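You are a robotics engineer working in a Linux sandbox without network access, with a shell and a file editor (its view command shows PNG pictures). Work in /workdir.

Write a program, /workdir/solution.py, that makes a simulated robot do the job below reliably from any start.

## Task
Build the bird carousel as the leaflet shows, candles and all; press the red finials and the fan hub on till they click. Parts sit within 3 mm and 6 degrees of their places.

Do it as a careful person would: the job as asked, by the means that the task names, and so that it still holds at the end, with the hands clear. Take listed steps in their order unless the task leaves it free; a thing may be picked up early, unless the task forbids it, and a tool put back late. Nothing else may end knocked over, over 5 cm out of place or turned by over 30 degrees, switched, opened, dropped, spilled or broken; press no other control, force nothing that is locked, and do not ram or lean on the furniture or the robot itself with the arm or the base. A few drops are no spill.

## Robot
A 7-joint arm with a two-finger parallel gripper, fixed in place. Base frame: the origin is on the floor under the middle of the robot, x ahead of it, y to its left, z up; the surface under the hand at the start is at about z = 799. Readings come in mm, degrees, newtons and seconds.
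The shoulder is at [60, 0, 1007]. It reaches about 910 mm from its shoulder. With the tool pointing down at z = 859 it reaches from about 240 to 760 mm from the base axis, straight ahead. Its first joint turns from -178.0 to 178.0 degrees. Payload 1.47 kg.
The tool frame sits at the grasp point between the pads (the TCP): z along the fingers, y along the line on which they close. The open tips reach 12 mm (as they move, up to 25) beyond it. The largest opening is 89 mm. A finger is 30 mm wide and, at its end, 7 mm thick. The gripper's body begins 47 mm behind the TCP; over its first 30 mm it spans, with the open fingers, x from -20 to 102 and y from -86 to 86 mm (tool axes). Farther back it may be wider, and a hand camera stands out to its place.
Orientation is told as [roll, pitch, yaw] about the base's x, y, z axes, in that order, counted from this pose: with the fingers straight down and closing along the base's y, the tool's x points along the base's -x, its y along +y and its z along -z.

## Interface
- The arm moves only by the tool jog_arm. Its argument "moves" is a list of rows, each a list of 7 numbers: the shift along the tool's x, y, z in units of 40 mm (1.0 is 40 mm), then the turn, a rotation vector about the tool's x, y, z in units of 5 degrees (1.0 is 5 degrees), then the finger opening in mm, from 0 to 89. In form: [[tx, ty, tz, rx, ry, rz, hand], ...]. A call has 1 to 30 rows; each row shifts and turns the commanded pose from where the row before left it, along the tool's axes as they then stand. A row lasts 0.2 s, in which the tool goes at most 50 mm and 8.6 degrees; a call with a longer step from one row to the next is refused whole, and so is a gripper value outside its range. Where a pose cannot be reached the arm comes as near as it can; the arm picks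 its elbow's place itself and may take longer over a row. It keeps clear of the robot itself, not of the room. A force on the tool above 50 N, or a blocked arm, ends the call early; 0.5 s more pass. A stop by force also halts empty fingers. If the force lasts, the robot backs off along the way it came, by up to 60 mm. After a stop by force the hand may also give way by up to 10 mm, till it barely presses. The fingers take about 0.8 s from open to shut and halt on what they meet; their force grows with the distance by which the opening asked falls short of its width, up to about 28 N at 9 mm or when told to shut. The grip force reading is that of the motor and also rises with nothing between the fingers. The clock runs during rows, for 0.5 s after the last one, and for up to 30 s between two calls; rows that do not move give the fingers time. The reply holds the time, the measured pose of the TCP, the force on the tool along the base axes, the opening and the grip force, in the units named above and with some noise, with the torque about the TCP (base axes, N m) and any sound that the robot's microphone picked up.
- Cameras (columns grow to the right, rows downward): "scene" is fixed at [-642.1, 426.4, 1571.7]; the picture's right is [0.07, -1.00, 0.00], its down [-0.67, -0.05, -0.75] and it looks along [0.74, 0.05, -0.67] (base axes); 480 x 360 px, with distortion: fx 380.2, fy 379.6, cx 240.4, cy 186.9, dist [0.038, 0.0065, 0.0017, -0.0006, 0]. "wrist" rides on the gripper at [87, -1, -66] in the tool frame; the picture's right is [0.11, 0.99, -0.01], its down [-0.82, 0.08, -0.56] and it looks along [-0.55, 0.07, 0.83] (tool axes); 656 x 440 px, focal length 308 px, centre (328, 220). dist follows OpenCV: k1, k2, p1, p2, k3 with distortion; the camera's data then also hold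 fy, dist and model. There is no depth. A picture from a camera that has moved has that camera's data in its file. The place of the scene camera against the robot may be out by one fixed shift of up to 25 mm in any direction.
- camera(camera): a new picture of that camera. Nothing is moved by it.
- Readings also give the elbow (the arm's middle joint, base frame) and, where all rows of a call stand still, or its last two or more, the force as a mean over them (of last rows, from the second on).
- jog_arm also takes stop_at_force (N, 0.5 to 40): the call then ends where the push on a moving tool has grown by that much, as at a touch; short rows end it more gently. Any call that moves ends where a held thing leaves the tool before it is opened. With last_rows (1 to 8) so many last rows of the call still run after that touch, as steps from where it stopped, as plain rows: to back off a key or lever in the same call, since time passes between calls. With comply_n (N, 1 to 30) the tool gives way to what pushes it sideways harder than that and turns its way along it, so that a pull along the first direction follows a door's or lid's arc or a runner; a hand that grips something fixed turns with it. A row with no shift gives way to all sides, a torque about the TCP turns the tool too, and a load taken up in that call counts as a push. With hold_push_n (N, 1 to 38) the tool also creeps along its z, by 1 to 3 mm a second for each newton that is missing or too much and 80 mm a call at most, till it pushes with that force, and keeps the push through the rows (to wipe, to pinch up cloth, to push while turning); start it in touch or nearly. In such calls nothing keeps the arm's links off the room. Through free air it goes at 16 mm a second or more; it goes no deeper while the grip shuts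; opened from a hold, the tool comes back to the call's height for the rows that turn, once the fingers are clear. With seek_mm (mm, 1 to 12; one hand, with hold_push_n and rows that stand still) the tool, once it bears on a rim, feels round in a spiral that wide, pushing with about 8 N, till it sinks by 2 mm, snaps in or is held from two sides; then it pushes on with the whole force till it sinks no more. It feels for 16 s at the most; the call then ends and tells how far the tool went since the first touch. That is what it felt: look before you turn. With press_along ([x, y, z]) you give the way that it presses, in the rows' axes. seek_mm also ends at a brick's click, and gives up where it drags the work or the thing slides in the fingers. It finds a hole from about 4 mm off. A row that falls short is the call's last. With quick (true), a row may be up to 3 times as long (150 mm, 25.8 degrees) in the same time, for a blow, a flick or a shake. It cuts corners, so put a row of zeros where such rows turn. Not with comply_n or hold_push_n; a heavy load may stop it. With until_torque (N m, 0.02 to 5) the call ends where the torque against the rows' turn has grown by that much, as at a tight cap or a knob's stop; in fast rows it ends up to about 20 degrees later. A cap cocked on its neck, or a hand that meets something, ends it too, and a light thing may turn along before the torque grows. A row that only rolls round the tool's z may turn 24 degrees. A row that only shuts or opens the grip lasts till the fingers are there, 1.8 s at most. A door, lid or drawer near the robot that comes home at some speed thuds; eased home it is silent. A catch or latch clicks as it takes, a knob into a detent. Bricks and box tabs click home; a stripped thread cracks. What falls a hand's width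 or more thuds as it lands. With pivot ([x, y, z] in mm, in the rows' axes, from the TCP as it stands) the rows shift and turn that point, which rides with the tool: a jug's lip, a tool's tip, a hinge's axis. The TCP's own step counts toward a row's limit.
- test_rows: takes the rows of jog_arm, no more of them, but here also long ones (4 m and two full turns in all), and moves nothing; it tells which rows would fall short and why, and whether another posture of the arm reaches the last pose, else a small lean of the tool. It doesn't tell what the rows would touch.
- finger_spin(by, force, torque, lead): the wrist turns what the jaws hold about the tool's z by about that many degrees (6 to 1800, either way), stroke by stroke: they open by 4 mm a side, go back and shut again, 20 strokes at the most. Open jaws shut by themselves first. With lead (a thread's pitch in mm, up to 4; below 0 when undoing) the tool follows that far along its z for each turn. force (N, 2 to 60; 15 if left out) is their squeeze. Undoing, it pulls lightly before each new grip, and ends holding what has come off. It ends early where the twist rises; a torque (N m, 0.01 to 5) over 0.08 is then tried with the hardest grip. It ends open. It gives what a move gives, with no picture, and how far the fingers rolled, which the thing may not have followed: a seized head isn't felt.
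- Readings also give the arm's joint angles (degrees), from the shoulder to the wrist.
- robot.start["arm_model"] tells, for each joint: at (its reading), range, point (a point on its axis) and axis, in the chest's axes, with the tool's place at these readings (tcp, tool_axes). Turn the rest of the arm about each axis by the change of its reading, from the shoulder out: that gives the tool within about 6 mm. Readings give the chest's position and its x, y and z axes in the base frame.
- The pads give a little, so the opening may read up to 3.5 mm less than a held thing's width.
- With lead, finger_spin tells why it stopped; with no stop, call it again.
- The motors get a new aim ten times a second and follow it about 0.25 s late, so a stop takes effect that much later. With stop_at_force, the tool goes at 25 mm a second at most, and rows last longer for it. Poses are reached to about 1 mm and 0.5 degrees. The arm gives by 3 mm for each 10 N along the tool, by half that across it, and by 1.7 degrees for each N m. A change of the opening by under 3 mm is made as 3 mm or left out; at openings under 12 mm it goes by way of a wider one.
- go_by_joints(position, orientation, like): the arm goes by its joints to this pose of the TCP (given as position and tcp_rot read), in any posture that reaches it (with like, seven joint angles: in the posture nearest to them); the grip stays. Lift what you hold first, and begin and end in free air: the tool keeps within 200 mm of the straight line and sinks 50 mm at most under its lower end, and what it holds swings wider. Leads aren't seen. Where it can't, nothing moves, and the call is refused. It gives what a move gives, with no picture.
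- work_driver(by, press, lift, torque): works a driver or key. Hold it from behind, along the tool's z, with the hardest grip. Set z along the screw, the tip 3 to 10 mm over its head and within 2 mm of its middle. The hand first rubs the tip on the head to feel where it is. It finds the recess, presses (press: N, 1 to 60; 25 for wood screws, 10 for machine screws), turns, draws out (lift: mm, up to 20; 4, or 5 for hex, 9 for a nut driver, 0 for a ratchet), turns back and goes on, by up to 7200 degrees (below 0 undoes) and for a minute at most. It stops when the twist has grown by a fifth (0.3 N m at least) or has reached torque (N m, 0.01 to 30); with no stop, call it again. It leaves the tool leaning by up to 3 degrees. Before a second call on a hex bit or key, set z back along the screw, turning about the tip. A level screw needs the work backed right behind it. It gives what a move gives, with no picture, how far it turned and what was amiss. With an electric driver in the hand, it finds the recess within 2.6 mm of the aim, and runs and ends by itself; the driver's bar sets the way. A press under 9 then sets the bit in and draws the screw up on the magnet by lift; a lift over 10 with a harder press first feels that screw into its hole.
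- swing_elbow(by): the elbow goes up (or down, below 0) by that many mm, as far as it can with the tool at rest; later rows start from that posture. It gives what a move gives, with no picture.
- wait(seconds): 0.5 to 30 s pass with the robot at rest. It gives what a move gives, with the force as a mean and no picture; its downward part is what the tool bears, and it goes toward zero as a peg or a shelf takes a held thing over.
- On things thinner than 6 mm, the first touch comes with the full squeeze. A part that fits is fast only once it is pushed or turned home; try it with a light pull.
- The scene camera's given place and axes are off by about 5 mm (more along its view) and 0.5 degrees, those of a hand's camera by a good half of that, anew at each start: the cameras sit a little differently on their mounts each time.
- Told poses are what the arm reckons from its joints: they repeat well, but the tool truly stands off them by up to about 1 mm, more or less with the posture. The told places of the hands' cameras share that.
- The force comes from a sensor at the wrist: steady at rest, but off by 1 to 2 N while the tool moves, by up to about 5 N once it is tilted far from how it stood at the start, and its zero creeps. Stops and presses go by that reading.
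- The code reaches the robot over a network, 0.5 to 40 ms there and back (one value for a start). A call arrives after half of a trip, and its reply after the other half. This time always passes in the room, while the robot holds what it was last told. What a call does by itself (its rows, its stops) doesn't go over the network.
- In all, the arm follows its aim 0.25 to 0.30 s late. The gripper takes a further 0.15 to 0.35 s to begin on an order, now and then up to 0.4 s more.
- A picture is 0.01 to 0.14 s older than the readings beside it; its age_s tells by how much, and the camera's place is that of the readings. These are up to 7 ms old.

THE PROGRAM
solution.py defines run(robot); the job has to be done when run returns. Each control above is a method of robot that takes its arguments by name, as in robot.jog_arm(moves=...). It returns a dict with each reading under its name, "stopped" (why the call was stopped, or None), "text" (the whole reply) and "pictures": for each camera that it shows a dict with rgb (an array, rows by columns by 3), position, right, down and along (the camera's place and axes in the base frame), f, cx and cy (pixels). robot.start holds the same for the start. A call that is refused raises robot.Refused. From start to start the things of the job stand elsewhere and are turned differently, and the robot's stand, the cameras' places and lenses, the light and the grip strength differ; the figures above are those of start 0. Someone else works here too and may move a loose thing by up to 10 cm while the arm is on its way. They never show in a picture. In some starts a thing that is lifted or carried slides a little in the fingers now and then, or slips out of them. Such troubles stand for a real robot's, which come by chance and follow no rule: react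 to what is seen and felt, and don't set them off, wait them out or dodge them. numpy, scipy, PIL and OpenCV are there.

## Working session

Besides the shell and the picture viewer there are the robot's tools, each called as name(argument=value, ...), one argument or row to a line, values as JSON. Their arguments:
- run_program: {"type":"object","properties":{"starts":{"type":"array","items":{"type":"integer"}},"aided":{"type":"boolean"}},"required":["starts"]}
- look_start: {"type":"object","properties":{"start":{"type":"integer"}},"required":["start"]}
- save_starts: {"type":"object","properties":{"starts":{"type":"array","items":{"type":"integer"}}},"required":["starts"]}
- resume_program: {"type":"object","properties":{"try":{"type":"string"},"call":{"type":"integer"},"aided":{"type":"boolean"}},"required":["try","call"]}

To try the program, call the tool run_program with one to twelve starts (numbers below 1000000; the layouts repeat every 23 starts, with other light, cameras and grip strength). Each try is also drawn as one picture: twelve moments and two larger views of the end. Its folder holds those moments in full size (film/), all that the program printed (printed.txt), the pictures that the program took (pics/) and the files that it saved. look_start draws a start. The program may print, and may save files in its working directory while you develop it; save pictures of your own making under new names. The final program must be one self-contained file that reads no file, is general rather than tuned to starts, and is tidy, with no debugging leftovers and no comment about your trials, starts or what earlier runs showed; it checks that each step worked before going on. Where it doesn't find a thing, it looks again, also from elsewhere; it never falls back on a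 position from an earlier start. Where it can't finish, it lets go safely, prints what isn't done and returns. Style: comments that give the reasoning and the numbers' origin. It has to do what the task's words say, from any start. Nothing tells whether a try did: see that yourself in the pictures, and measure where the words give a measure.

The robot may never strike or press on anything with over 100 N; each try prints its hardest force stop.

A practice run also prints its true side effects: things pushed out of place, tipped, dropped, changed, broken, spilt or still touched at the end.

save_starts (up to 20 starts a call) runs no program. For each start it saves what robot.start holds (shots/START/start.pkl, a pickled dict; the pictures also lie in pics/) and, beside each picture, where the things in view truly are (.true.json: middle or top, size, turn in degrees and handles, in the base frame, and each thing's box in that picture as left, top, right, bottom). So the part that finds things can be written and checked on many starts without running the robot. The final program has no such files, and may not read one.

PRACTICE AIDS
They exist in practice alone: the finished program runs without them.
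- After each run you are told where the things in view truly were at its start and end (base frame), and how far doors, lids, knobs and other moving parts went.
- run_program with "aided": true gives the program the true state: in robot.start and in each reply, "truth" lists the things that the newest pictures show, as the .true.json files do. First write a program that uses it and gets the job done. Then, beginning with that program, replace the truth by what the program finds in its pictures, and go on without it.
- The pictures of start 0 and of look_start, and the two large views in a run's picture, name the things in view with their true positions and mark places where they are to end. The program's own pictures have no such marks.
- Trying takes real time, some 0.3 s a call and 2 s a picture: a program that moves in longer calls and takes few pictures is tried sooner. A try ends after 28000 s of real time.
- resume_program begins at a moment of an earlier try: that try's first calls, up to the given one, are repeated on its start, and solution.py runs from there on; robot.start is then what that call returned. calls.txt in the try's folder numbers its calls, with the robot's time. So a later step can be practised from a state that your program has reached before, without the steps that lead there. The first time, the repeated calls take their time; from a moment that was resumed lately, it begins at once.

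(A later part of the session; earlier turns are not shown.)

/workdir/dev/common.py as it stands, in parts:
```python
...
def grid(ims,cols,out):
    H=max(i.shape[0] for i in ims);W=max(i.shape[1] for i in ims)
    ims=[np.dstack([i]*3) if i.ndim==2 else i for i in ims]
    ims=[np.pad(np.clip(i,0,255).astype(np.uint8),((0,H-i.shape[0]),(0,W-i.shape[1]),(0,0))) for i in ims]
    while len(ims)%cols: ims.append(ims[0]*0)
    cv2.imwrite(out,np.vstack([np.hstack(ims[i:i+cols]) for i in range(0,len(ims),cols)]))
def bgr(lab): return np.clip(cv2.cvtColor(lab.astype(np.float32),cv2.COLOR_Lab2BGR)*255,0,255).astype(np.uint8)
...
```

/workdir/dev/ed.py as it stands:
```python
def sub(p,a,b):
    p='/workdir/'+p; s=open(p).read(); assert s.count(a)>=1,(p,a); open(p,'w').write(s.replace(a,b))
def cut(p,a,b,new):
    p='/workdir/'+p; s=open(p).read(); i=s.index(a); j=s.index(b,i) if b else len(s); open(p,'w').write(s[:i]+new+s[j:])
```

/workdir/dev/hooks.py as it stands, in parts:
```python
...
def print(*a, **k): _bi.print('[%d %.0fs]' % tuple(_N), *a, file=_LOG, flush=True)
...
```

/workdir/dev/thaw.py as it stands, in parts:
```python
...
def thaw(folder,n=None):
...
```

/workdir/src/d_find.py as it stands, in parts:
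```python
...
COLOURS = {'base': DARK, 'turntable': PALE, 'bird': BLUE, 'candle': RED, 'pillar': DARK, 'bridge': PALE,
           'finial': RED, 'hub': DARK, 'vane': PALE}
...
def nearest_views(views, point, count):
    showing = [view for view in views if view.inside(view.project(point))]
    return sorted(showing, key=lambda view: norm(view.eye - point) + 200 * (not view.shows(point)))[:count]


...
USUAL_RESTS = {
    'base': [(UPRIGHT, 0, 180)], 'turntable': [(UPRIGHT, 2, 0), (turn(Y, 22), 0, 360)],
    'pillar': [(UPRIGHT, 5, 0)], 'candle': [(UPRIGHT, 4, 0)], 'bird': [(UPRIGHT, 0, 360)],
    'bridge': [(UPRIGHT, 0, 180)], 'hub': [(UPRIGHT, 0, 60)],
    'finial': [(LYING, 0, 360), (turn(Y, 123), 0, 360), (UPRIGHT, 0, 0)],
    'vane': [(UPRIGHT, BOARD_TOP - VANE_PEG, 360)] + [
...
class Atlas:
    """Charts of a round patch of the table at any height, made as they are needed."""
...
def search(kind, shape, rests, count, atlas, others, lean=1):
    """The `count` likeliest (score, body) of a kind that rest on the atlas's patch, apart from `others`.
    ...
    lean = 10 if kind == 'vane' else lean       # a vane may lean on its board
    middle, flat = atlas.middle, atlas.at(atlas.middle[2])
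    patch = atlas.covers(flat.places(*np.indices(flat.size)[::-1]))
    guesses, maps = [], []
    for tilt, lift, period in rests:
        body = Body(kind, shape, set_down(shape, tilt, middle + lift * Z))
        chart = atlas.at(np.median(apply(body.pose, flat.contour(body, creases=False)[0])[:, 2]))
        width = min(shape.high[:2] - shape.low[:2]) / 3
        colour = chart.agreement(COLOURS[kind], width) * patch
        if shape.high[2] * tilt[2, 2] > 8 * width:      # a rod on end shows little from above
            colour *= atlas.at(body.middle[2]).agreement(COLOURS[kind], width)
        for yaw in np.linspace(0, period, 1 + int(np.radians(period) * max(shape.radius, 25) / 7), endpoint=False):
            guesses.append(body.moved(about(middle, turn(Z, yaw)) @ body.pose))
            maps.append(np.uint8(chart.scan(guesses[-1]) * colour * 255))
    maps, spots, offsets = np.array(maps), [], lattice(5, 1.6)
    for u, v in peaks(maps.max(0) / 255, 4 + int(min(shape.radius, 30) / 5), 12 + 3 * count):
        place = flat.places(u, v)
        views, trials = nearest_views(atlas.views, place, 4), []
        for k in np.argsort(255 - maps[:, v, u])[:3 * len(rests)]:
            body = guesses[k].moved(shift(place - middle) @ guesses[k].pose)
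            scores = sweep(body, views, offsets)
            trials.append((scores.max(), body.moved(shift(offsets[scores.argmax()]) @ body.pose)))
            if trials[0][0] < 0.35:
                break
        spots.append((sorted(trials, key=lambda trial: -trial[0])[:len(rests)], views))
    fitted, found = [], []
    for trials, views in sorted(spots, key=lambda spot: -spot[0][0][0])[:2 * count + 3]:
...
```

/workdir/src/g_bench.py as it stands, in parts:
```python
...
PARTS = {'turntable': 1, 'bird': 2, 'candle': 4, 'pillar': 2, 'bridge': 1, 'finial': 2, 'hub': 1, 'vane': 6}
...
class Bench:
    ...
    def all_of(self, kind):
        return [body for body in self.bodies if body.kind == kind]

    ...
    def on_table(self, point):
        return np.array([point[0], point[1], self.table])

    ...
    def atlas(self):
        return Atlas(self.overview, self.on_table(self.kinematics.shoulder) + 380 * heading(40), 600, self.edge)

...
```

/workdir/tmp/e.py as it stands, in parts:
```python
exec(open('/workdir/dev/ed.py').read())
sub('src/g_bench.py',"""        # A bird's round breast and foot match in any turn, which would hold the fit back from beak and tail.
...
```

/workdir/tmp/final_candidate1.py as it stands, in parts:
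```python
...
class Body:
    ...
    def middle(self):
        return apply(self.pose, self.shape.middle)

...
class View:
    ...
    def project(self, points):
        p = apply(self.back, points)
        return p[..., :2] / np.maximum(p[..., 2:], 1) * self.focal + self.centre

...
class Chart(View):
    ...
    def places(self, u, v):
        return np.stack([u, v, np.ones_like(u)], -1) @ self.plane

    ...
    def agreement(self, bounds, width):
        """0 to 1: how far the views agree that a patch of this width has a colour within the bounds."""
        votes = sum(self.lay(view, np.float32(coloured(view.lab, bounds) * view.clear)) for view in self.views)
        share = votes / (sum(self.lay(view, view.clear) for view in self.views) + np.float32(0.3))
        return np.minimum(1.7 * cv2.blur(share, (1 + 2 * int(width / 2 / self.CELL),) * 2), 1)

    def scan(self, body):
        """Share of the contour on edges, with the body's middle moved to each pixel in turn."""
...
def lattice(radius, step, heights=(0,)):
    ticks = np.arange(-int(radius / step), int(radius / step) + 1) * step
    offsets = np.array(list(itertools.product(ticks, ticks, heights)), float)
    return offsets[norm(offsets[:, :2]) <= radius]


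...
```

run_program(
  starts=[203,276,221,277,255,243,228,200,260,238],
  aided=true,
)

```text
start 203: the program ran to its end; ended at 67 s after 60 calls; force stops 0; side effects: none; picture: runs/053_start203/film.png
truly, at the start (base frame, mm): carousel turntable middle [474.0, 241.0, 870.0], turned 114.0 degrees; little blue bird middle [719.0, 124.0, 813.0], turned 174.0 degrees; little blue bird middle [508.0, 351.0, 813.0], turned -104.0 degrees; turned pillar middle [543.0, 197.0, 859.0], turned -154.0 degrees; turned pillar middle [573.0, 164.0, 859.0], turned -60.0 degrees; bridge bar middle [478.0, 67.0, 801.0], turned -41.0 degrees; fan vane middle [183.0, 307.0, 801.0], turned 104.0 degrees; fan vane middle [143.0, 541.0, 815.0], turned 148.0 degrees; fan vane middle [178.0, 598.0, 815.0], turned 148.0 degrees; fan vane middle [101.0, 406.0, 801.0], turned 116.0 degrees; fan vane middle [233.0, 486.0, 815.0], turned -32.0 degrees; fan vane middle [394.0, 446.0, 801.0], turned -67.0 degrees; little red candle middle [510.0, 167.0, 826.0], turned -100.0 degrees; little red candle middle [540.0, 134.0, 826.0], turned 82.0 degrees; little red candle middle [570.0, 101.0, 826.0], turned -20.0 degrees; little red candle middle [603.0, 131.0, 826.0], turned 59.0 degrees
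truly, at the end (base frame, mm): carousel turntable middle [474.0, 241.0, 870.0], turned 114.0 degrees; little blue bird middle [508.0, 351.0, 813.0], turned -104.0 degrees; turned pillar middle [543.0, 197.0, 859.0], turned -154.0 degrees; turned pillar middle [573.0, 164.0, 859.0], turned -60.0 degrees; bridge bar middle [478.0, 67.0, 801.0], turned -41.0 degrees; fan vane middle [183.0, 307.0, 801.0], turned 104.0 degrees; fan vane middle [143.0, 541.0, 815.0], turned 148.0 degrees; fan vane middle [178.0, 598.0, 815.0], turned 148.0 degrees; fan vane middle [101.0, 406.0, 801.0], turned 116.0 degrees; fan vane middle [233.0, 486.0, 815.0], turned -32.0 degrees; fan vane middle [394.0, 446.0, 801.0], turned -67.0 degrees; little red candle middle [510.0, 167.0, 826.0], turned -100.0 degrees; little red candle middle [540.0, 134.0, 826.0], turned 82.0 degrees; little red candle middle [570.0, 101.0, 826.0], turned -20.0 degrees; little red candle middle [603.0, 131.0, 826.0], turned 59.0 degrees; red finial middle [638.0, 62.0, 804.0], turned 36.0 degrees
missing {'pillar': 1}

start 276: the program ran to its end; ended at 76 s after 64 calls; force stops 0; side effects: none; picture: runs/053_start276/film.png
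truly, at the start (base frame, mm): carousel turntable middle [662.0, 262.0, 869.0], turned 67.0 degrees; little blue bird middle [595.0, 49.0, 817.0], turned 48.0 degrees; little blue bird middle [497.0, -47.0, 817.0], turned -32.0 degrees; turned pillar middle [495.0, 187.0, 863.0], turned -178.0 degrees; turned pillar middle [525.0, 154.0, 863.0], turned -35.0 degrees; bridge bar middle [371.0, 41.0, 804.0], turned -43.0 degrees; fan vane middle [22.0, 454.0, 819.0], turned 138.0 degrees; fan vane middle [67.0, 504.0, 819.0], turned 138.0 degrees; fan vane middle [112.0, 554.0, 819.0], turned 138.0 degrees; fan vane middle [77.0, 362.0, 814.0], turned 0.0 degrees; fan vane middle [146.0, 434.0, 819.0], turned -42.0 degrees; fan vane middle [223.0, 432.0, 805.0], turned 61.0 degrees; little red candle middle [462.0, 158.0, 830.0], turned -119.0 degrees; little red candle middle [492.0, 124.0, 830.0], turned 21.0 degrees; little red candle middle [521.0, 91.0, 830.0], turned 58.0 degrees; little red candle middle [555.0, 120.0, 830.0], turned 87.0 degrees
truly, at the end (base frame, mm): carousel turntable middle [662.0, 262.0, 869.0], turned 67.0 degrees; little blue bird middle [595.0, 49.0, 817.0], turned 48.0 degrees; little blue bird middle [497.0, -47.0, 817.0], turned -32.0 degrees; turned pillar middle [495.0, 187.0, 863.0], turned -178.0 degrees; turned pillar middle [525.0, 154.0, 863.0], turned -35.0 degrees; bridge bar middle [371.0, 41.0, 804.0], turned -43.0 degrees; fan vane middle [22.0, 454.0, 819.0], turned 138.0 degrees; fan vane middle [67.0, 504.0, 819.0], turned 138.0 degrees; fan vane middle [112.0, 554.0, 819.0], turned 138.0 degrees; fan vane middle [77.0, 362.0, 814.0], turned 0.0 degrees; fan vane middle [146.0, 434.0, 819.0], turned -42.0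 degrees; fan vane middle [223.0, 432.0, 805.0], turned 61.0 degrees; little red candle middle [462.0, 158.0, 830.0], turned -119.0 degrees; little red candle middle [492.0, 124.0, 830.0], turned 21.0 degrees; little red candle middle [521.0, 91.0, 830.0], turned 58.0 degrees; little red candle middle [555.0, 120.0, 830.0], turned 87.0 degrees
missing {}

start 221: the program ran to its end; ended at 72 s after 63 calls; force stops 0; side effects: none; picture: runs/053_start221/film.png
truly, at the start (base frame, mm): carousel turntable middle [673.0, -17.0, 881.0], turned -92.0 degrees; little blue bird middle [516.0, 154.0, 824.0], turned -93.0 degrees; little blue bird middle [559.0, 387.0, 824.0], turned 157.0 degrees; turned pillar middle [593.0, 245.0, 874.0], turned -21.0 degrees; turned pillar middle [632.0, 214.0, 874.0], turned 4.0 degrees; bridge bar middle [456.0, 119.0, 809.0], turned -54.0 degrees; fan vane middle [110.0, 554.0, 825.0], turned 127.0 degrees; fan vane middle [256.0, 343.0, 810.0], turned -63.0 degrees; fan vane middle [227.0, 643.0, 825.0], turned 127.0 degrees; fan vane middle [180.0, 461.0, 825.0], turned -53.0 degrees; fan vane middle [239.0, 506.0, 825.0], turned -53.0 degrees; fan vane middle [319.0, 546.0, 820.0], turned 91.0 degrees; little red candle middle [563.0, 206.0, 838.0], turned 73.0 degrees; little red candle middle [601.0, 176.0, 838.0], turned 124.0 degrees; little red candle middle [640.0, 145.0, 838.0], turned 168.0 degrees; little red candle middle [670.0, 184.0, 838.0], turned -48.0 degrees
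truly, at the end (base frame, mm): carousel turntable middle [673.0, -17.0, 881.0], turned -92.0 degrees; little blue bird middle [516.0, 154.0, 824.0], turned -93.0 degrees; little blue bird middle [559.0, 387.0, 824.0], turned 157.0 degrees; turned pillar middle [593.0, 245.0, 874.0], turned -21.0 degrees; turned pillar middle [632.0, 214.0, 874.0], turned 4.0 degrees; bridge bar middle [456.0, 119.0, 809.0], turned -54.0 degrees; fan vane middle [110.0, 554.0, 825.0], turned 127.0 degrees; fan vane middle [256.0, 343.0, 810.0], turned -63.0 degrees; fan vane middle [227.0, 643.0, 825.0], turned 127.0 degrees; fan vane middle [180.0, 461.0, 825.0], turned -53.0 degrees; fan vane middle [239.0, 506.0, 825.0], turned -53.0 degrees; fan vane middle [319.0, 546.0, 820.0], turned 91.0 degrees; little red candle middle [563.0, 206.0, 838.0], turned 73.0 degrees; little red candle middle [601.0, 176.0, 838.0], turned 124.0 degrees; little red candle middle [640.0, 145.0, 838.0], turned 168.0 degrees; little red candle middle [670.0, 184.0, 838.0], turned -48.0 degrees
missing {}

start 277: the program ran to its end; ended at 69 s after 61 calls; force stops 0; side effects: none; picture: runs/053_start277/film.png
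truly, at the start (base frame, mm): carousel turntable middle [671.0, 99.0, 889.0], turned 132.0 degrees; little blue bird middle [293.0, 238.0, 828.0], turned 157.0 degrees; little blue bird middle [620.0, 288.0, 828.0], turned 114.0 degrees; turned pillar middle [548.0, 263.0, 881.0], turned -9.0 degrees; turned pillar middle [589.0, 230.0, 881.0], turned 151.0 degrees; bridge bar middle [438.0, 103.0, 813.0], turned -43.0 degrees; fan vane middle [30.0, 494.0, 814.0], turned 96.0 degrees; fan vane middle [120.0, 564.0, 830.0], turned 149.0 degrees; fan vane middle [160.0, 631.0, 830.0], turned 149.0 degrees; fan vane middle [403.0, 482.0, 819.0], turned 121.0 degrees; fan vane middle [226.0, 502.0, 830.0], turned -31.0 degrees; fan vane middle [265.0, 569.0, 830.0], turned -31.0 degrees; little red candle middle [516.0, 223.0, 843.0], turned 126.0 degrees; little red candle middle [556.0, 190.0, 843.0], turned 75.0 degrees; little red candle middle [596.0, 157.0, 843.0], turned 47.0 degrees; little red candle middle [629.0, 197.0, 843.0], turned 16.0 degrees
truly, at the end (base frame, mm): carousel turntable middle [671.0, 99.0, 889.0], turned 132.0 degrees; little blue bird middle [293.0, 238.0, 828.0], turned 157.0 degrees; little blue bird middle [620.0, 288.0, 828.0], turned 114.0 degrees; turned pillar middle [548.0, 263.0, 881.0], turned -9.0 degrees; turned pillar middle [589.0, 230.0, 881.0], turned 151.0 degrees; bridge bar middle [438.0, 103.0, 813.0], turned -43.0 degrees; fan vane middle [30.0, 494.0, 814.0], turned 96.0 degrees; fan vane middle [120.0, 564.0, 830.0], turned 149.0 degrees; fan vane middle [160.0, 631.0, 830.0], turned 149.0 degrees; fan vane middle [403.0, 482.0, 819.0], turned 121.0 degrees; fan vane middle [226.0, 502.0, 830.0], turned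 -31.0 degrees; fan vane middle [265.0, 569.0, 830.0], turned -31.0 degrees; little red candle middle [516.0, 223.0, 843.0], turned 126.0 degrees; little red candle middle [556.0, 190.0, 843.0], turned 75.0 degrees; little red candle middle [596.0, 157.0, 843.0], turned 47.0 degrees; little red candle middle [629.0, 197.0, 843.0], turned 16.0 degrees
missing {}

start 255: the program ran to its end; ended at 70 s after 62 calls; force stops 0; side effects: none; picture: runs/053_start255/film.png
truly, at the start (base frame, mm): carousel turntable middle [433.0, 293.0, 878.0], turned 84.0 degrees; little blue bird middle [535.0, -19.0, 819.0], turned 148.0 degrees; little blue bird middle [708.0, 286.0, 819.0], turned 33.0 degrees; turned pillar middle [512.0, 259.0, 866.0], turned -30.0 degrees; turned pillar middle [548.0, 230.0, 866.0], turned 67.0 degrees; bridge bar middle [362.0, 197.0, 805.0], turned -76.0 degrees; fan vane middle [24.0, 579.0, 810.0], turned -137.0 degrees; fan vane middle [129.0, 599.0, 820.0], turned 107.0 degrees; fan vane middle [196.0, 619.0, 820.0], turned 107.0 degrees; fan vane middle [93.0, 473.0, 820.0], turned -73.0 degrees; fan vane middle [160.0, 493.0, 820.0], turned -73.0 degrees; fan vane middle [227.0, 513.0, 820.0], turned -73.0 degrees; little red candle middle [482.0, 223.0, 832.0], turned -173.0 degrees; little red candle middle [518.0, 194.0, 832.0], turned -99.0 degrees; little red candle middle [555.0, 165.0, 832.0], turned 167.0 degrees; little red candle middle [584.0, 201.0, 832.0], turned 60.0 degrees
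truly, at the end (base frame, mm): carousel turntable middle [433.0, 293.0, 878.0], turned 84.0 degrees; little blue bird middle [535.0, -19.0, 819.0], turned 148.0 degrees; little blue bird middle [708.0, 286.0, 819.0], turned 33.0 degrees; turned pillar middle [512.0, 259.0, 866.0], turned -30.0 degrees; turned pillar middle [548.0, 230.0, 866.0], turned 67.0 degrees; bridge bar middle [362.0, 197.0, 805.0], turned -76.0 degrees; fan vane middle [24.0, 579.0, 810.0], turned -137.0 degrees; fan vane middle [129.0, 599.0, 820.0], turned 107.0 degrees; fan vane middle [196.0, 619.0, 820.0], turned 107.0 degrees; fan vane middle [93.0, 473.0, 820.0], turned -73.0 degrees; fan vane middle [160.0, 493.0, 820.0], turned -73.0 degrees; fan vane middle [227.0, 513.0, 820.0], turned -73.0 degrees; little red candle middle [482.0, 223.0, 832.0], turned -173.0 degrees; little red candle middle [518.0, 194.0, 832.0], turned -99.0 degrees; little red candle middle [555.0, 165.0, 832.0], turned 167.0 degrees; little red candle middle [584.0, 201.0, 832.0], turned 60.0 degrees
missing {}

start 243: the program did not end by itself; ended at 71 s after 62 calls; force stops 0; side effects: none; picture: runs/053_start243/film.png
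truly, at the start (base frame, mm): carousel turntable middle [487.0, 207.0, 883.0], turned 29.0 degrees; little blue bird middle [600.0, 262.0, 821.0], turned 167.0 degrees; little blue bird middle [591.0, -98.0, 821.0], turned 58.0 degrees; turned pillar middle [548.0, 142.0, 871.0], turned 177.0 degrees; turned pillar middle [570.0, 99.0, 871.0], turned 48.0 degrees; bridge bar middle [515.0, -10.0, 807.0], turned 126.0 degrees; fan vane middle [55.0, 463.0, 823.0], turned 122.0 degrees; fan vane middle [117.0, 502.0, 823.0], turned 122.0 degrees; fan vane middle [178.0, 541.0, 823.0], turned 122.0 degrees; fan vane middle [117.0, 367.0, 823.0], turned -58.0 degrees; fan vane middle [178.0, 406.0, 823.0], turned -58.0 degrees; fan vane middle [256.0, 468.0, 823.0], turned 74.0 degrees; little red candle middle [505.0, 120.0, 835.0], turned 145.0 degrees; little red candle middle [527.0, 77.0, 835.0], turned -2.0 degrees; little red candle middle [549.0, 34.0, 835.0], turned 132.0 degrees; little red candle middle [592.0, 56.0, 835.0], turned -65.0 degrees
truly, at the end (base frame, mm): carousel turntable middle [487.0, 207.0, 883.0], turned 29.0 degrees; little blue bird middle [600.0, 262.0, 821.0], turned 167.0 degrees; little blue bird middle [591.0, -98.0, 821.0], turned 58.0 degrees; turned pillar middle [548.0, 142.0, 871.0], turned 177.0 degrees; turned pillar middle [570.0, 99.0, 871.0], turned 48.0 degrees; bridge bar middle [515.0, -10.0, 807.0], turned 126.0 degrees; fan vane middle [55.0, 463.0, 823.0], turned 122.0 degrees; fan vane middle [117.0, 502.0, 823.0], turned 122.0 degrees; fan vane middle [178.0, 541.0, 823.0], turned 122.0 degrees; fan vane middle [117.0, 367.0, 823.0], turned -58.0 degrees; fan vane middle [178.0, 406.0, 823.0], turned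 -58.0 degrees; fan vane middle [256.0, 468.0, 823.0], turned 74.0 degrees; little red candle middle [505.0, 120.0, 835.0], turned 145.0 degrees; little red candle middle [527.0, 77.0, 835.0], turned -2.0 degrees; little red candle middle [549.0, 34.0, 835.0], turned 132.0 degrees; little red candle middle [592.0, 56.0, 835.0], turned -65.0 degrees

start 228: the program ran to its end; ended at 75 s after 62 calls; force stops 0; side effects: none; picture: runs/053_start228/film.png
truly, at the start (base frame, mm): carousel turntable middle [343.0, 320.0, 873.0], turned -84.0 degrees; little blue bird middle [73.0, 346.0, 815.0], turned 129.0 degrees; little blue bird middle [385.0, 128.0, 815.0], turned -172.0 degrees; turned pillar middle [419.0, 283.0, 862.0], turned 14.0 degrees; turned pillar middle [454.0, 253.0, 862.0], turned -163.0 degrees; bridge bar middle [517.0, 62.0, 801.0], turned -32.0 degrees; fan vane middle [147.0, 505.0, 802.0], turned -147.0 degrees; fan vane middle [-44.0, 577.0, 816.0], turned 134.0 degrees; fan vane middle [5.0, 625.0, 816.0], turned 134.0 degrees; fan vane middle [-97.0, 522.0, 816.0], turned -125.0 degrees; fan vane middle [32.0, 499.0, 816.0], turned -46.0 degrees; fan vane middle [270.0, 491.0, 802.0], turned 106.0 degrees; little red candle middle [389.0, 249.0, 828.0], turned -158.0 degrees; little red candle middle [424.0, 218.0, 828.0], turned -39.0 degrees; little red candle middle [458.0, 188.0, 828.0], turned 14.0 degrees; little red candle middle [489.0, 222.0, 828.0], turned -78.0 degrees
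truly, at the end (base frame, mm): carousel turntable middle [343.0, 320.0, 873.0], turned -84.0 degrees; little blue bird middle [73.0, 346.0, 815.0], turned 129.0 degrees; little blue bird middle [385.0, 128.0, 815.0], turned -172.0 degrees; turned pillar middle [419.0, 283.0, 862.0], turned 14.0 degrees; turned pillar middle [454.0, 253.0, 862.0], turned -163.0 degrees; bridge bar middle [517.0, 62.0, 801.0], turned -32.0 degrees; fan vane middle [147.0, 505.0, 802.0], turned -147.0 degrees; fan vane middle [-44.0, 577.0, 816.0], turned 134.0 degrees; fan vane middle [5.0, 625.0, 816.0], turned 134.0 degrees; fan vane middle [-97.0, 522.0, 816.0], turned -125.0 degrees; fan vane middle [32.0, 499.0, 816.0], turned -46.0 degrees; fan vane middle [270.0, 491.0, 802.0], turned 106.0 degrees; little red candle middle [389.0, 249.0, 828.0], turned -158.0 degrees; little red candle middle [424.0, 218.0, 828.0], turned -39.0 degrees; little red candle middle [458.0, 188.0, 828.0], turned 14.0 degrees; little red candle middle [489.0, 222.0, 828.0], turned -78.0 degrees
missing {}

start 200: the program ran to its end; ended at 77 s after 65 calls; force stops 0; side effects: none; picture: runs/053_start200/film.png
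truly, at the start (base frame, mm): carousel turntable middle [469.0, 150.0, 894.0], turned 9.0 degrees; little blue bird middle [451.0, 13.0, 829.0], turned 104.0 degrees; little blue bird middle [694.0, 186.0, 829.0], turned -107.0 degrees; turned pillar middle [535.0, 85.0, 881.0], turned -88.0 degrees; turned pillar middle [559.0, 41.0, 881.0], turned -153.0 degrees; bridge bar middle [630.0, -128.0, 815.0], turned 53.0 degrees; fan vane middle [104.0, 320.0, 816.0], turned -63.0 degrees; fan vane middle [152.0, 451.0, 831.0], turned 134.0 degrees; fan vane middle [196.0, 536.0, 816.0], turned 33.0 degrees; fan vane middle [182.0, 313.0, 831.0], turned -46.0 degrees; fan vane middle [236.0, 365.0, 831.0], turned -46.0 degrees; fan vane middle [290.0, 418.0, 831.0], turned -46.0 degrees; little red candle middle [491.0, 60.0, 844.0], turned -142.0 degrees; little red candle middle [515.0, 16.0, 844.0], turned -40.0 degrees; little red candle middle [540.0, -28.0, 844.0], turned 153.0 degrees; little red candle middle [584.0, -4.0, 844.0], turned -2.0 degrees
truly, at the end (base frame, mm): carousel turntable middle [469.0, 150.0, 894.0], turned 9.0 degrees; little blue bird middle [451.0, 13.0, 829.0], turned 104.0 degrees; little blue bird middle [694.0, 186.0, 829.0], turned -107.0 degrees; turned pillar middle [535.0, 85.0, 881.0], turned -88.0 degrees; turned pillar middle [559.0, 41.0, 881.0], turned -153.0 degrees; bridge bar middle [630.0, -128.0, 815.0], turned 53.0 degrees; fan vane middle [104.0, 320.0, 816.0], turned -63.0 degrees; fan vane middle [152.0, 451.0, 831.0], turned 134.0 degrees; fan vane middle [196.0, 536.0, 816.0], turned 33.0 degrees; fan vane middle [182.0, 313.0, 831.0], turned -46.0 degrees; fan vane middle [236.0, 365.0, 831.0], turned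 -46.0 degrees; fan vane middle [290.0, 418.0, 831.0], turned -46.0 degrees; little red candle middle [491.0, 60.0, 844.0], turned -142.0 degrees; little red candle middle [515.0, 16.0, 844.0], turned -40.0 degrees; little red candle middle [540.0, -28.0, 844.0], turned 153.0 degrees; little red candle middle [584.0, -4.0, 844.0], turned -2.0 degrees
missing {'candle': 2}

start 260: the program ran to its end; ended at 68 s after 57 calls; force stops 0; side effects: none; picture: runs/053_start260/film.png
truly, at the start (base frame, mm): carousel turntable middle [424.0, 158.0, 873.0], turned -133.0 degrees; little blue bird middle [615.0, 214.0, 825.0], turned 180.0 degrees; little blue bird middle [721.0, 77.0, 825.0], turned -140.0 degrees; turned pillar middle [541.0, 168.0, 871.0], turned 95.0 degrees; turned pillar middle [572.0, 135.0, 871.0], turned 38.0 degrees; bridge bar middle [451.0, 48.0, 812.0], turned 124.0 degrees; fan vane middle [89.0, 318.0, 813.0], turned 119.0 degrees; fan vane middle [123.0, 483.0, 827.0], turned 130.0 degrees; fan vane middle [174.0, 526.0, 827.0], turned 130.0 degrees; fan vane middle [140.0, 358.0, 827.0], turned -50.0 degrees; fan vane middle [191.0, 402.0, 827.0], turned -50.0 degrees; fan vane middle [273.0, 460.0, 813.0], turned 53.0 degrees; little red candle middle [508.0, 137.0, 838.0], turned -130.0 degrees; little red candle middle [539.0, 104.0, 838.0], turned 58.0 degrees; little red candle middle [570.0, 72.0, 838.0], turned 33.0 degrees; little red candle middle [602.0, 102.0, 838.0], turned -164.0 degrees
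truly, at the end (base frame, mm): carousel turntable middle [424.0, 158.0, 873.0], turned -133.0 degrees; little blue bird middle [615.0, 214.0, 825.0], turned 180.0 degrees; little blue bird middle [721.0, 77.0, 825.0], turned -140.0 degrees; turned pillar middle [541.0, 168.0, 871.0], turned 95.0 degrees; turned pillar middle [572.0, 135.0, 871.0], turned 38.0 degrees; bridge bar middle [451.0, 48.0, 812.0], turned 124.0 degrees; fan vane middle [89.0, 318.0, 813.0], turned 119.0 degrees; fan vane middle [123.0, 483.0, 827.0], turned 130.0 degrees; fan vane middle [174.0, 526.0, 827.0], turned 130.0 degrees; fan vane middle [140.0, 358.0, 827.0], turned -50.0 degrees; fan vane middle [191.0, 402.0, 827.0], turned -50.0 degrees; fan vane middle [273.0, 460.0, 813.0], turned 53.0 degrees; little red candle middle [508.0, 137.0, 838.0], turned -130.0 degrees; little red candle middle [539.0, 104.0, 838.0], turned 58.0 degrees; little red candle middle [570.0, 72.0, 838.0], turned 33.0 degrees; little red candle middle [602.0, 102.0, 838.0], turned -164.0 degrees
missing {}

start 238: the program ran to its end; ended at 74 s after 66 calls; force stops 0; side effects: none; picture: runs/053_start238/film.png
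truly, at the start (base frame, mm): carousel turntable middle [494.0, 278.0, 889.0], turned 86.0 degrees; little blue bird middle [714.0, 113.0, 828.0], turned -156.0 degrees; little blue bird middle [349.0, 477.0, 828.0], turned -144.0 degrees; turned pillar middle [569.0, 233.0, 877.0], turned -30.0 degrees; turned pillar middle [601.0, 198.0, 877.0], turned 140.0 degrees; bridge bar middle [318.0, 158.0, 815.0], turned -56.0 degrees; fan vane middle [1.0, 521.0, 818.0], turned -84.0 degrees; fan vane middle [88.0, 585.0, 830.0], turned 132.0 degrees; fan vane middle [141.0, 632.0, 830.0], turned 132.0 degrees; fan vane middle [85.0, 421.0, 815.0], turned -46.0 degrees; fan vane middle [233.0, 510.0, 815.0], turned -176.0 degrees; fan vane middle [138.0, 326.0, 815.0], turned 113.0 degrees; little red candle middle [534.0, 200.0, 842.0], turned 69.0 degrees; little red candle middle [567.0, 166.0, 842.0], turned -100.0 degrees; little red candle middle [599.0, 131.0, 842.0], turned 92.0 degrees; little red candle middle [634.0, 163.0, 842.0], turned 97.0 degrees
truly, at the end (base frame, mm): carousel turntable middle [494.0, 278.0, 889.0], turned 86.0 degrees; little blue bird middle [714.0, 113.0, 828.0], turned -156.0 degrees; little blue bird middle [349.0, 477.0, 828.0], turned -144.0 degrees; turned pillar middle [569.0, 233.0, 877.0], turned -30.0 degrees; turned pillar middle [601.0, 198.0, 877.0], turned 140.0 degrees; bridge bar middle [318.0, 158.0, 815.0], turned -56.0 degrees; fan vane middle [1.0, 521.0, 818.0], turned -84.0 degrees; fan vane middle [88.0, 585.0, 830.0], turned 132.0 degrees; fan vane middle [141.0, 632.0, 830.0], turned 132.0 degrees; fan vane middle [85.0, 421.0, 815.0], turned -46.0 degrees; fan vane middle [233.0, 510.0, 815.0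], turned -176.0 degrees; fan vane middle [138.0, 326.0, 815.0], turned 113.0 degrees; little red candle middle [534.0, 200.0, 842.0], turned 69.0 degrees; little red candle middle [567.0, 166.0, 842.0], turned -100.0 degrees; little red candle middle [599.0, 131.0, 842.0], turned 92.0 degrees; little red candle middle [634.0, 163.0, 842.0], turned 97.0 degrees
missing {}
```

```bash
cd /workdir && ls runs/053_start243; cat runs/053_start243/printed.txt | tail; tail -8 runs/053_start243/log.txt | cut -c1-250; tail -3 runs/053_start243/calls.txt | cut -c1-200; free -m; dmesg 2>/dev/null | tail -5; cat /sys/fs/cgroup/memory.max /sys/fs/cgroup/memory.events /sys/fs/cgroup/memory.peak 2>/dev/null; df -h /workdir | tail -1; for s in 203 200; do grep -E "search (candle|pillar)|calibrate" runs/053_start$s/log.txt | cut -c1-260; done
```

```text
calls.txt
film
film.png
log.txt
pics
printed.txt
solution.py
[62 71s] calibrate 10 [313.87 282.47 801.09] z[0. 0. 1.] yaw 142.4 scale 1.0027 [-3.53  0.42 -1.28] [-0.07 -0.08  0.05] match 0.55
[62 71s] search turntable r600 1.9s ['0.73 [486. 207. 881.] t0']
[62 71s] search bird r600 0.5s ['0.76 [589. -97. 820.] t0', '0.73 [598. 262. 819.] t0']
[62 71s] search candle r600 1.1s ['0.62 [525.  77. 834.] t0', '0.59 [503. 120. 834.] t0', '0.57 [590.  56. 834.] t0', '0.57 [547.  34. 834.] t0']
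[62 71s] search pillar r120 0.7s ['0.61 [546. 142. 869.] t0', '0.56 [568.  99. 869.] t0']
[62 71s] search bridge r600 1.0s ['0.80 [514. -11. 806.] t0']
[62 71s] search finial r600 1.8s ['0.79 [412.   6. 810.] t90', '0.76 [295. 130. 811.] t90']
[62 71s] search hub r600 0.8s ['0.87 [428. 130. 810.] t0']
60 69.9 s jog_arm
61 70.9 s jog_arm
62 71.0 s camera
               total        used        free      shared  buff/cache   available
Mem:            3984         361        3585          13         265        3623
Swap:              0           0           0
/dev/vda        252G   17G   65G  21% /
[30 28s] calibrate 6 [319.95 277.82 792.24] z[0. 0. 1.] yaw 84.4 scale 0.9308 [-0.82 -0.95 -0.14] [0.06 0.01 0.04] match 0.59
[30 28s] search candle r600 0.9s ['0.59 [539. 134. 823.] t0', '0.59 [602. 131. 823.] t0', '0.56 [510. 167. 823.] t1', '0.53 [569. 101. 823.] t0']
[30 28s] search pillar r120 0.7s ['0.68 [572. 164. 856.] t0', '0.66 [543. 197. 856.] t0']
[60 67s] calibrate 10 [320.54 278.   795.67] z[0. 0. 1.] yaw 84.5 scale 0.9326 [-0.83 -1.7  -4.17] [0.05 0.04 0.04] match 0.59
[60 67s] search candle r600 1.1s ['0.59 [540. 134. 827.] t0', '0.58 [603. 131. 826.] t0', '0.55 [510. 167. 827.] t0', '0.53 [570. 101. 827.] t0']
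[60 67s] search pillar r120 0.7s ['0.65 [543. 197. 860.] t0', '0.24 [583. 151. 860.] t1']
[31 29s] calibrate 6 [351.62 262.27 816.18] z[0. 0. 1.] yaw 134.9 scale 1.0498 [-3.68  0.84 -0.24] [ 0.53 -0.1   0.1 ] match 0.58
[31 29s] search candle r600 0.9s ['0.56 [539. -28. 851.] t0', '0.53 [515.  16. 850.] t0', '0.30 [535.  84. 851.] t0', '0.30 [569.  50. 851.] t0']
[31 29s] search pillar r120 0.6s ['0.68 [534.  84. 887.] t0', '0.64 [558.  40. 887.] t0']
[65 77s] calibrate 10 [351.48 262.3  809.48] z[0. 0. 1.] yaw 135.0 scale 1.0485 [-4.03  1.64  6.47] [ 0.65 -0.05  0.07] match 0.58
[65 77s] search candle r600 1.2s ['0.58 [539. -28. 844.] t0', '0.53 [514.  16. 844.] t0', '0.30 [535.  84. 844.] t0', '0.29 [569.  50. 844.] t0']
[65 77s] search pillar r120 0.8s ['0.67 [534.  84. 881.] t0', '0.66 [558.  40. 880.] t0']
```

```bash
cd /workdir && python3 - <<'E'
exec(open('/workdir/dev/ed.py').read())
sub('src/d_find.py',"""            maps.append(np.uint8(chart.scan(guesses[-1]) * colour * 255))
    maps, spots, offsets = np.array(maps), [], lattice(5, 1.6)
    for u, v in peaks(maps.max(0) / 255, 4 + int(min(shape.radius, 30) / 5), 12 + 3 * count):
""","""            maps.append(np.uint8((chart.scan(guesses[-1]) * colour)[patch] * 255))
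    maps, spots, offsets = np.array(maps), [], lattice(5, 1.6)
    cells = np.cumsum(patch).reshape(patch.shape) - 1       # the maps hold the patch's cells only, in a row
    for u, v in peaks(maps.max(0)[cells] * patch / 255, 4 + int(min(shape.radius, 30) / 5), 12 + 3 * count):
""")
sub('src/d_find.py',"np.argsort(255 - maps[:, v, u])","np.argsort(255 - maps[:, cells[v, u]])")
sub('src/d_find.py',"colour = chart.agreement(COLOURS[kind], width) * patch","colour = chart.agreement(COLOURS[kind], width)")
E
python3 dev/t_mem.py | tail -4
cat > dev/t_rod.py <<'E'
exec(open('/workdir/dev/thaw.py').read())
_pk=peaks; ims=[]
def peaks(score,*a):
    L=list(_pk(score,*a)); LAST[:]=[score,L]; return L
LAST=[]
for run,kind,mid in (('053_start200','candle',(540,20)),('053_start203','pillar',(555,150))):
    b=thaw(run); b.bodies=[x for x in b.bodies if x.kind in ('base','turntable','bird') or kind=='pillar' and x.kind=='candle']
    at=b.atlas() if kind=='candle' else Atlas(b.overview,b.on_table(np.mean([x.middle for x in b.all_of('candle')],0)),120)
    r=search(kind,b.shapes[kind],USUAL_RESTS[kind],PARTS[kind],at,b.bodies); print([(round(s,2),x.middle.round()) for s,x in r])
    flat=at.at(b.table); S,L=LAST
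    print([(tuple(flat.places(u,v)[:2].round().astype(int).tolist()),round(float(S[v,u]),2)) for u,v in L])
    u,v=flat.project(b.on_table(mid)).astype(int); crop=lambda A:cv2.resize(np.uint8(A[v-60:v+60,u-60:u+60]),None,fx=3.5,fy=3.5)
    view=nearest_views(b.overview,b.on_table(mid),1)[0]; p=view.project(b.on_table(mid)).astype(int); W=np.pad(bgr(view.lab),((100,100),(100,100),(0,0)))[p[1]:p[1]+200,p[0]:p[0]+200]
    ims+=[crop(bgr(at.at(b.table+30).lab)),crop(S*255),cv2.resize(W,(420,420))]
grid(ims,3,'/workdir/tmp/m.png')
E
python3 dev/t_rod.py
```

```text
vane 6 (276, 355) 7.0
loose (287, 355)
plan (288, 355)
askew (288, 355)
[(np.float64(0.58), array([539., -28., 844.])), (np.float64(0.53), array([514.,  16., 844.])), (np.float64(0.3), array([535.,  84., 844.])), (np.float64(0.29), array([569.,  50., 844.]))]
[((581, -188), 0.95), ((513, 14), 0.89), ((329, 522), 0.88), ((-123, 564), 0.86), ((133, 370), 0.78), ((539, -28), 0.77), ((377, 100), 0.77), ((669, -82), 0.72), ((635, -126), 0.7), ((359, 180), 0.69), ((589, -80), 0.67), ((429, 498), 0.66), ((445, 478), 0.66), ((291, 588), 0.64), ((571, 48), 0.62), ((861, 312), 0.62), ((545, 30), 0.61), ((451, -8), 0.61), ((627, 726), 0.6), ((585, 700), 0.59), ((77, 364), 0.57), ((599, -172), 0.56), ((533, 82), 0.55), ((307, 826), 0.55)]
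[(np.float64(0.65), array([543., 197., 860.])), (np.float64(0.24), array([583., 151., 860.]))]
[((618, 229), 0.93), ((580, 99), 0.93), ((610, 125), 0.92), ((640, 67), 0.89), ((500, 163), 0.88), ((474, 49), 0.86), ((472, 79), 0.8), ((526, 135), 0.75), ((548, 39), 0.75), ((538, 189), 0.73), ((630, 191), 0.71), ((438, 113), 0.68), ((554, 129), 0.67), ((564, 171), 0.66), ((508, 47), 0.65), ((514, 21), 0.6), ((586, 151), 0.53), ((548, 157), 0.51)]
```

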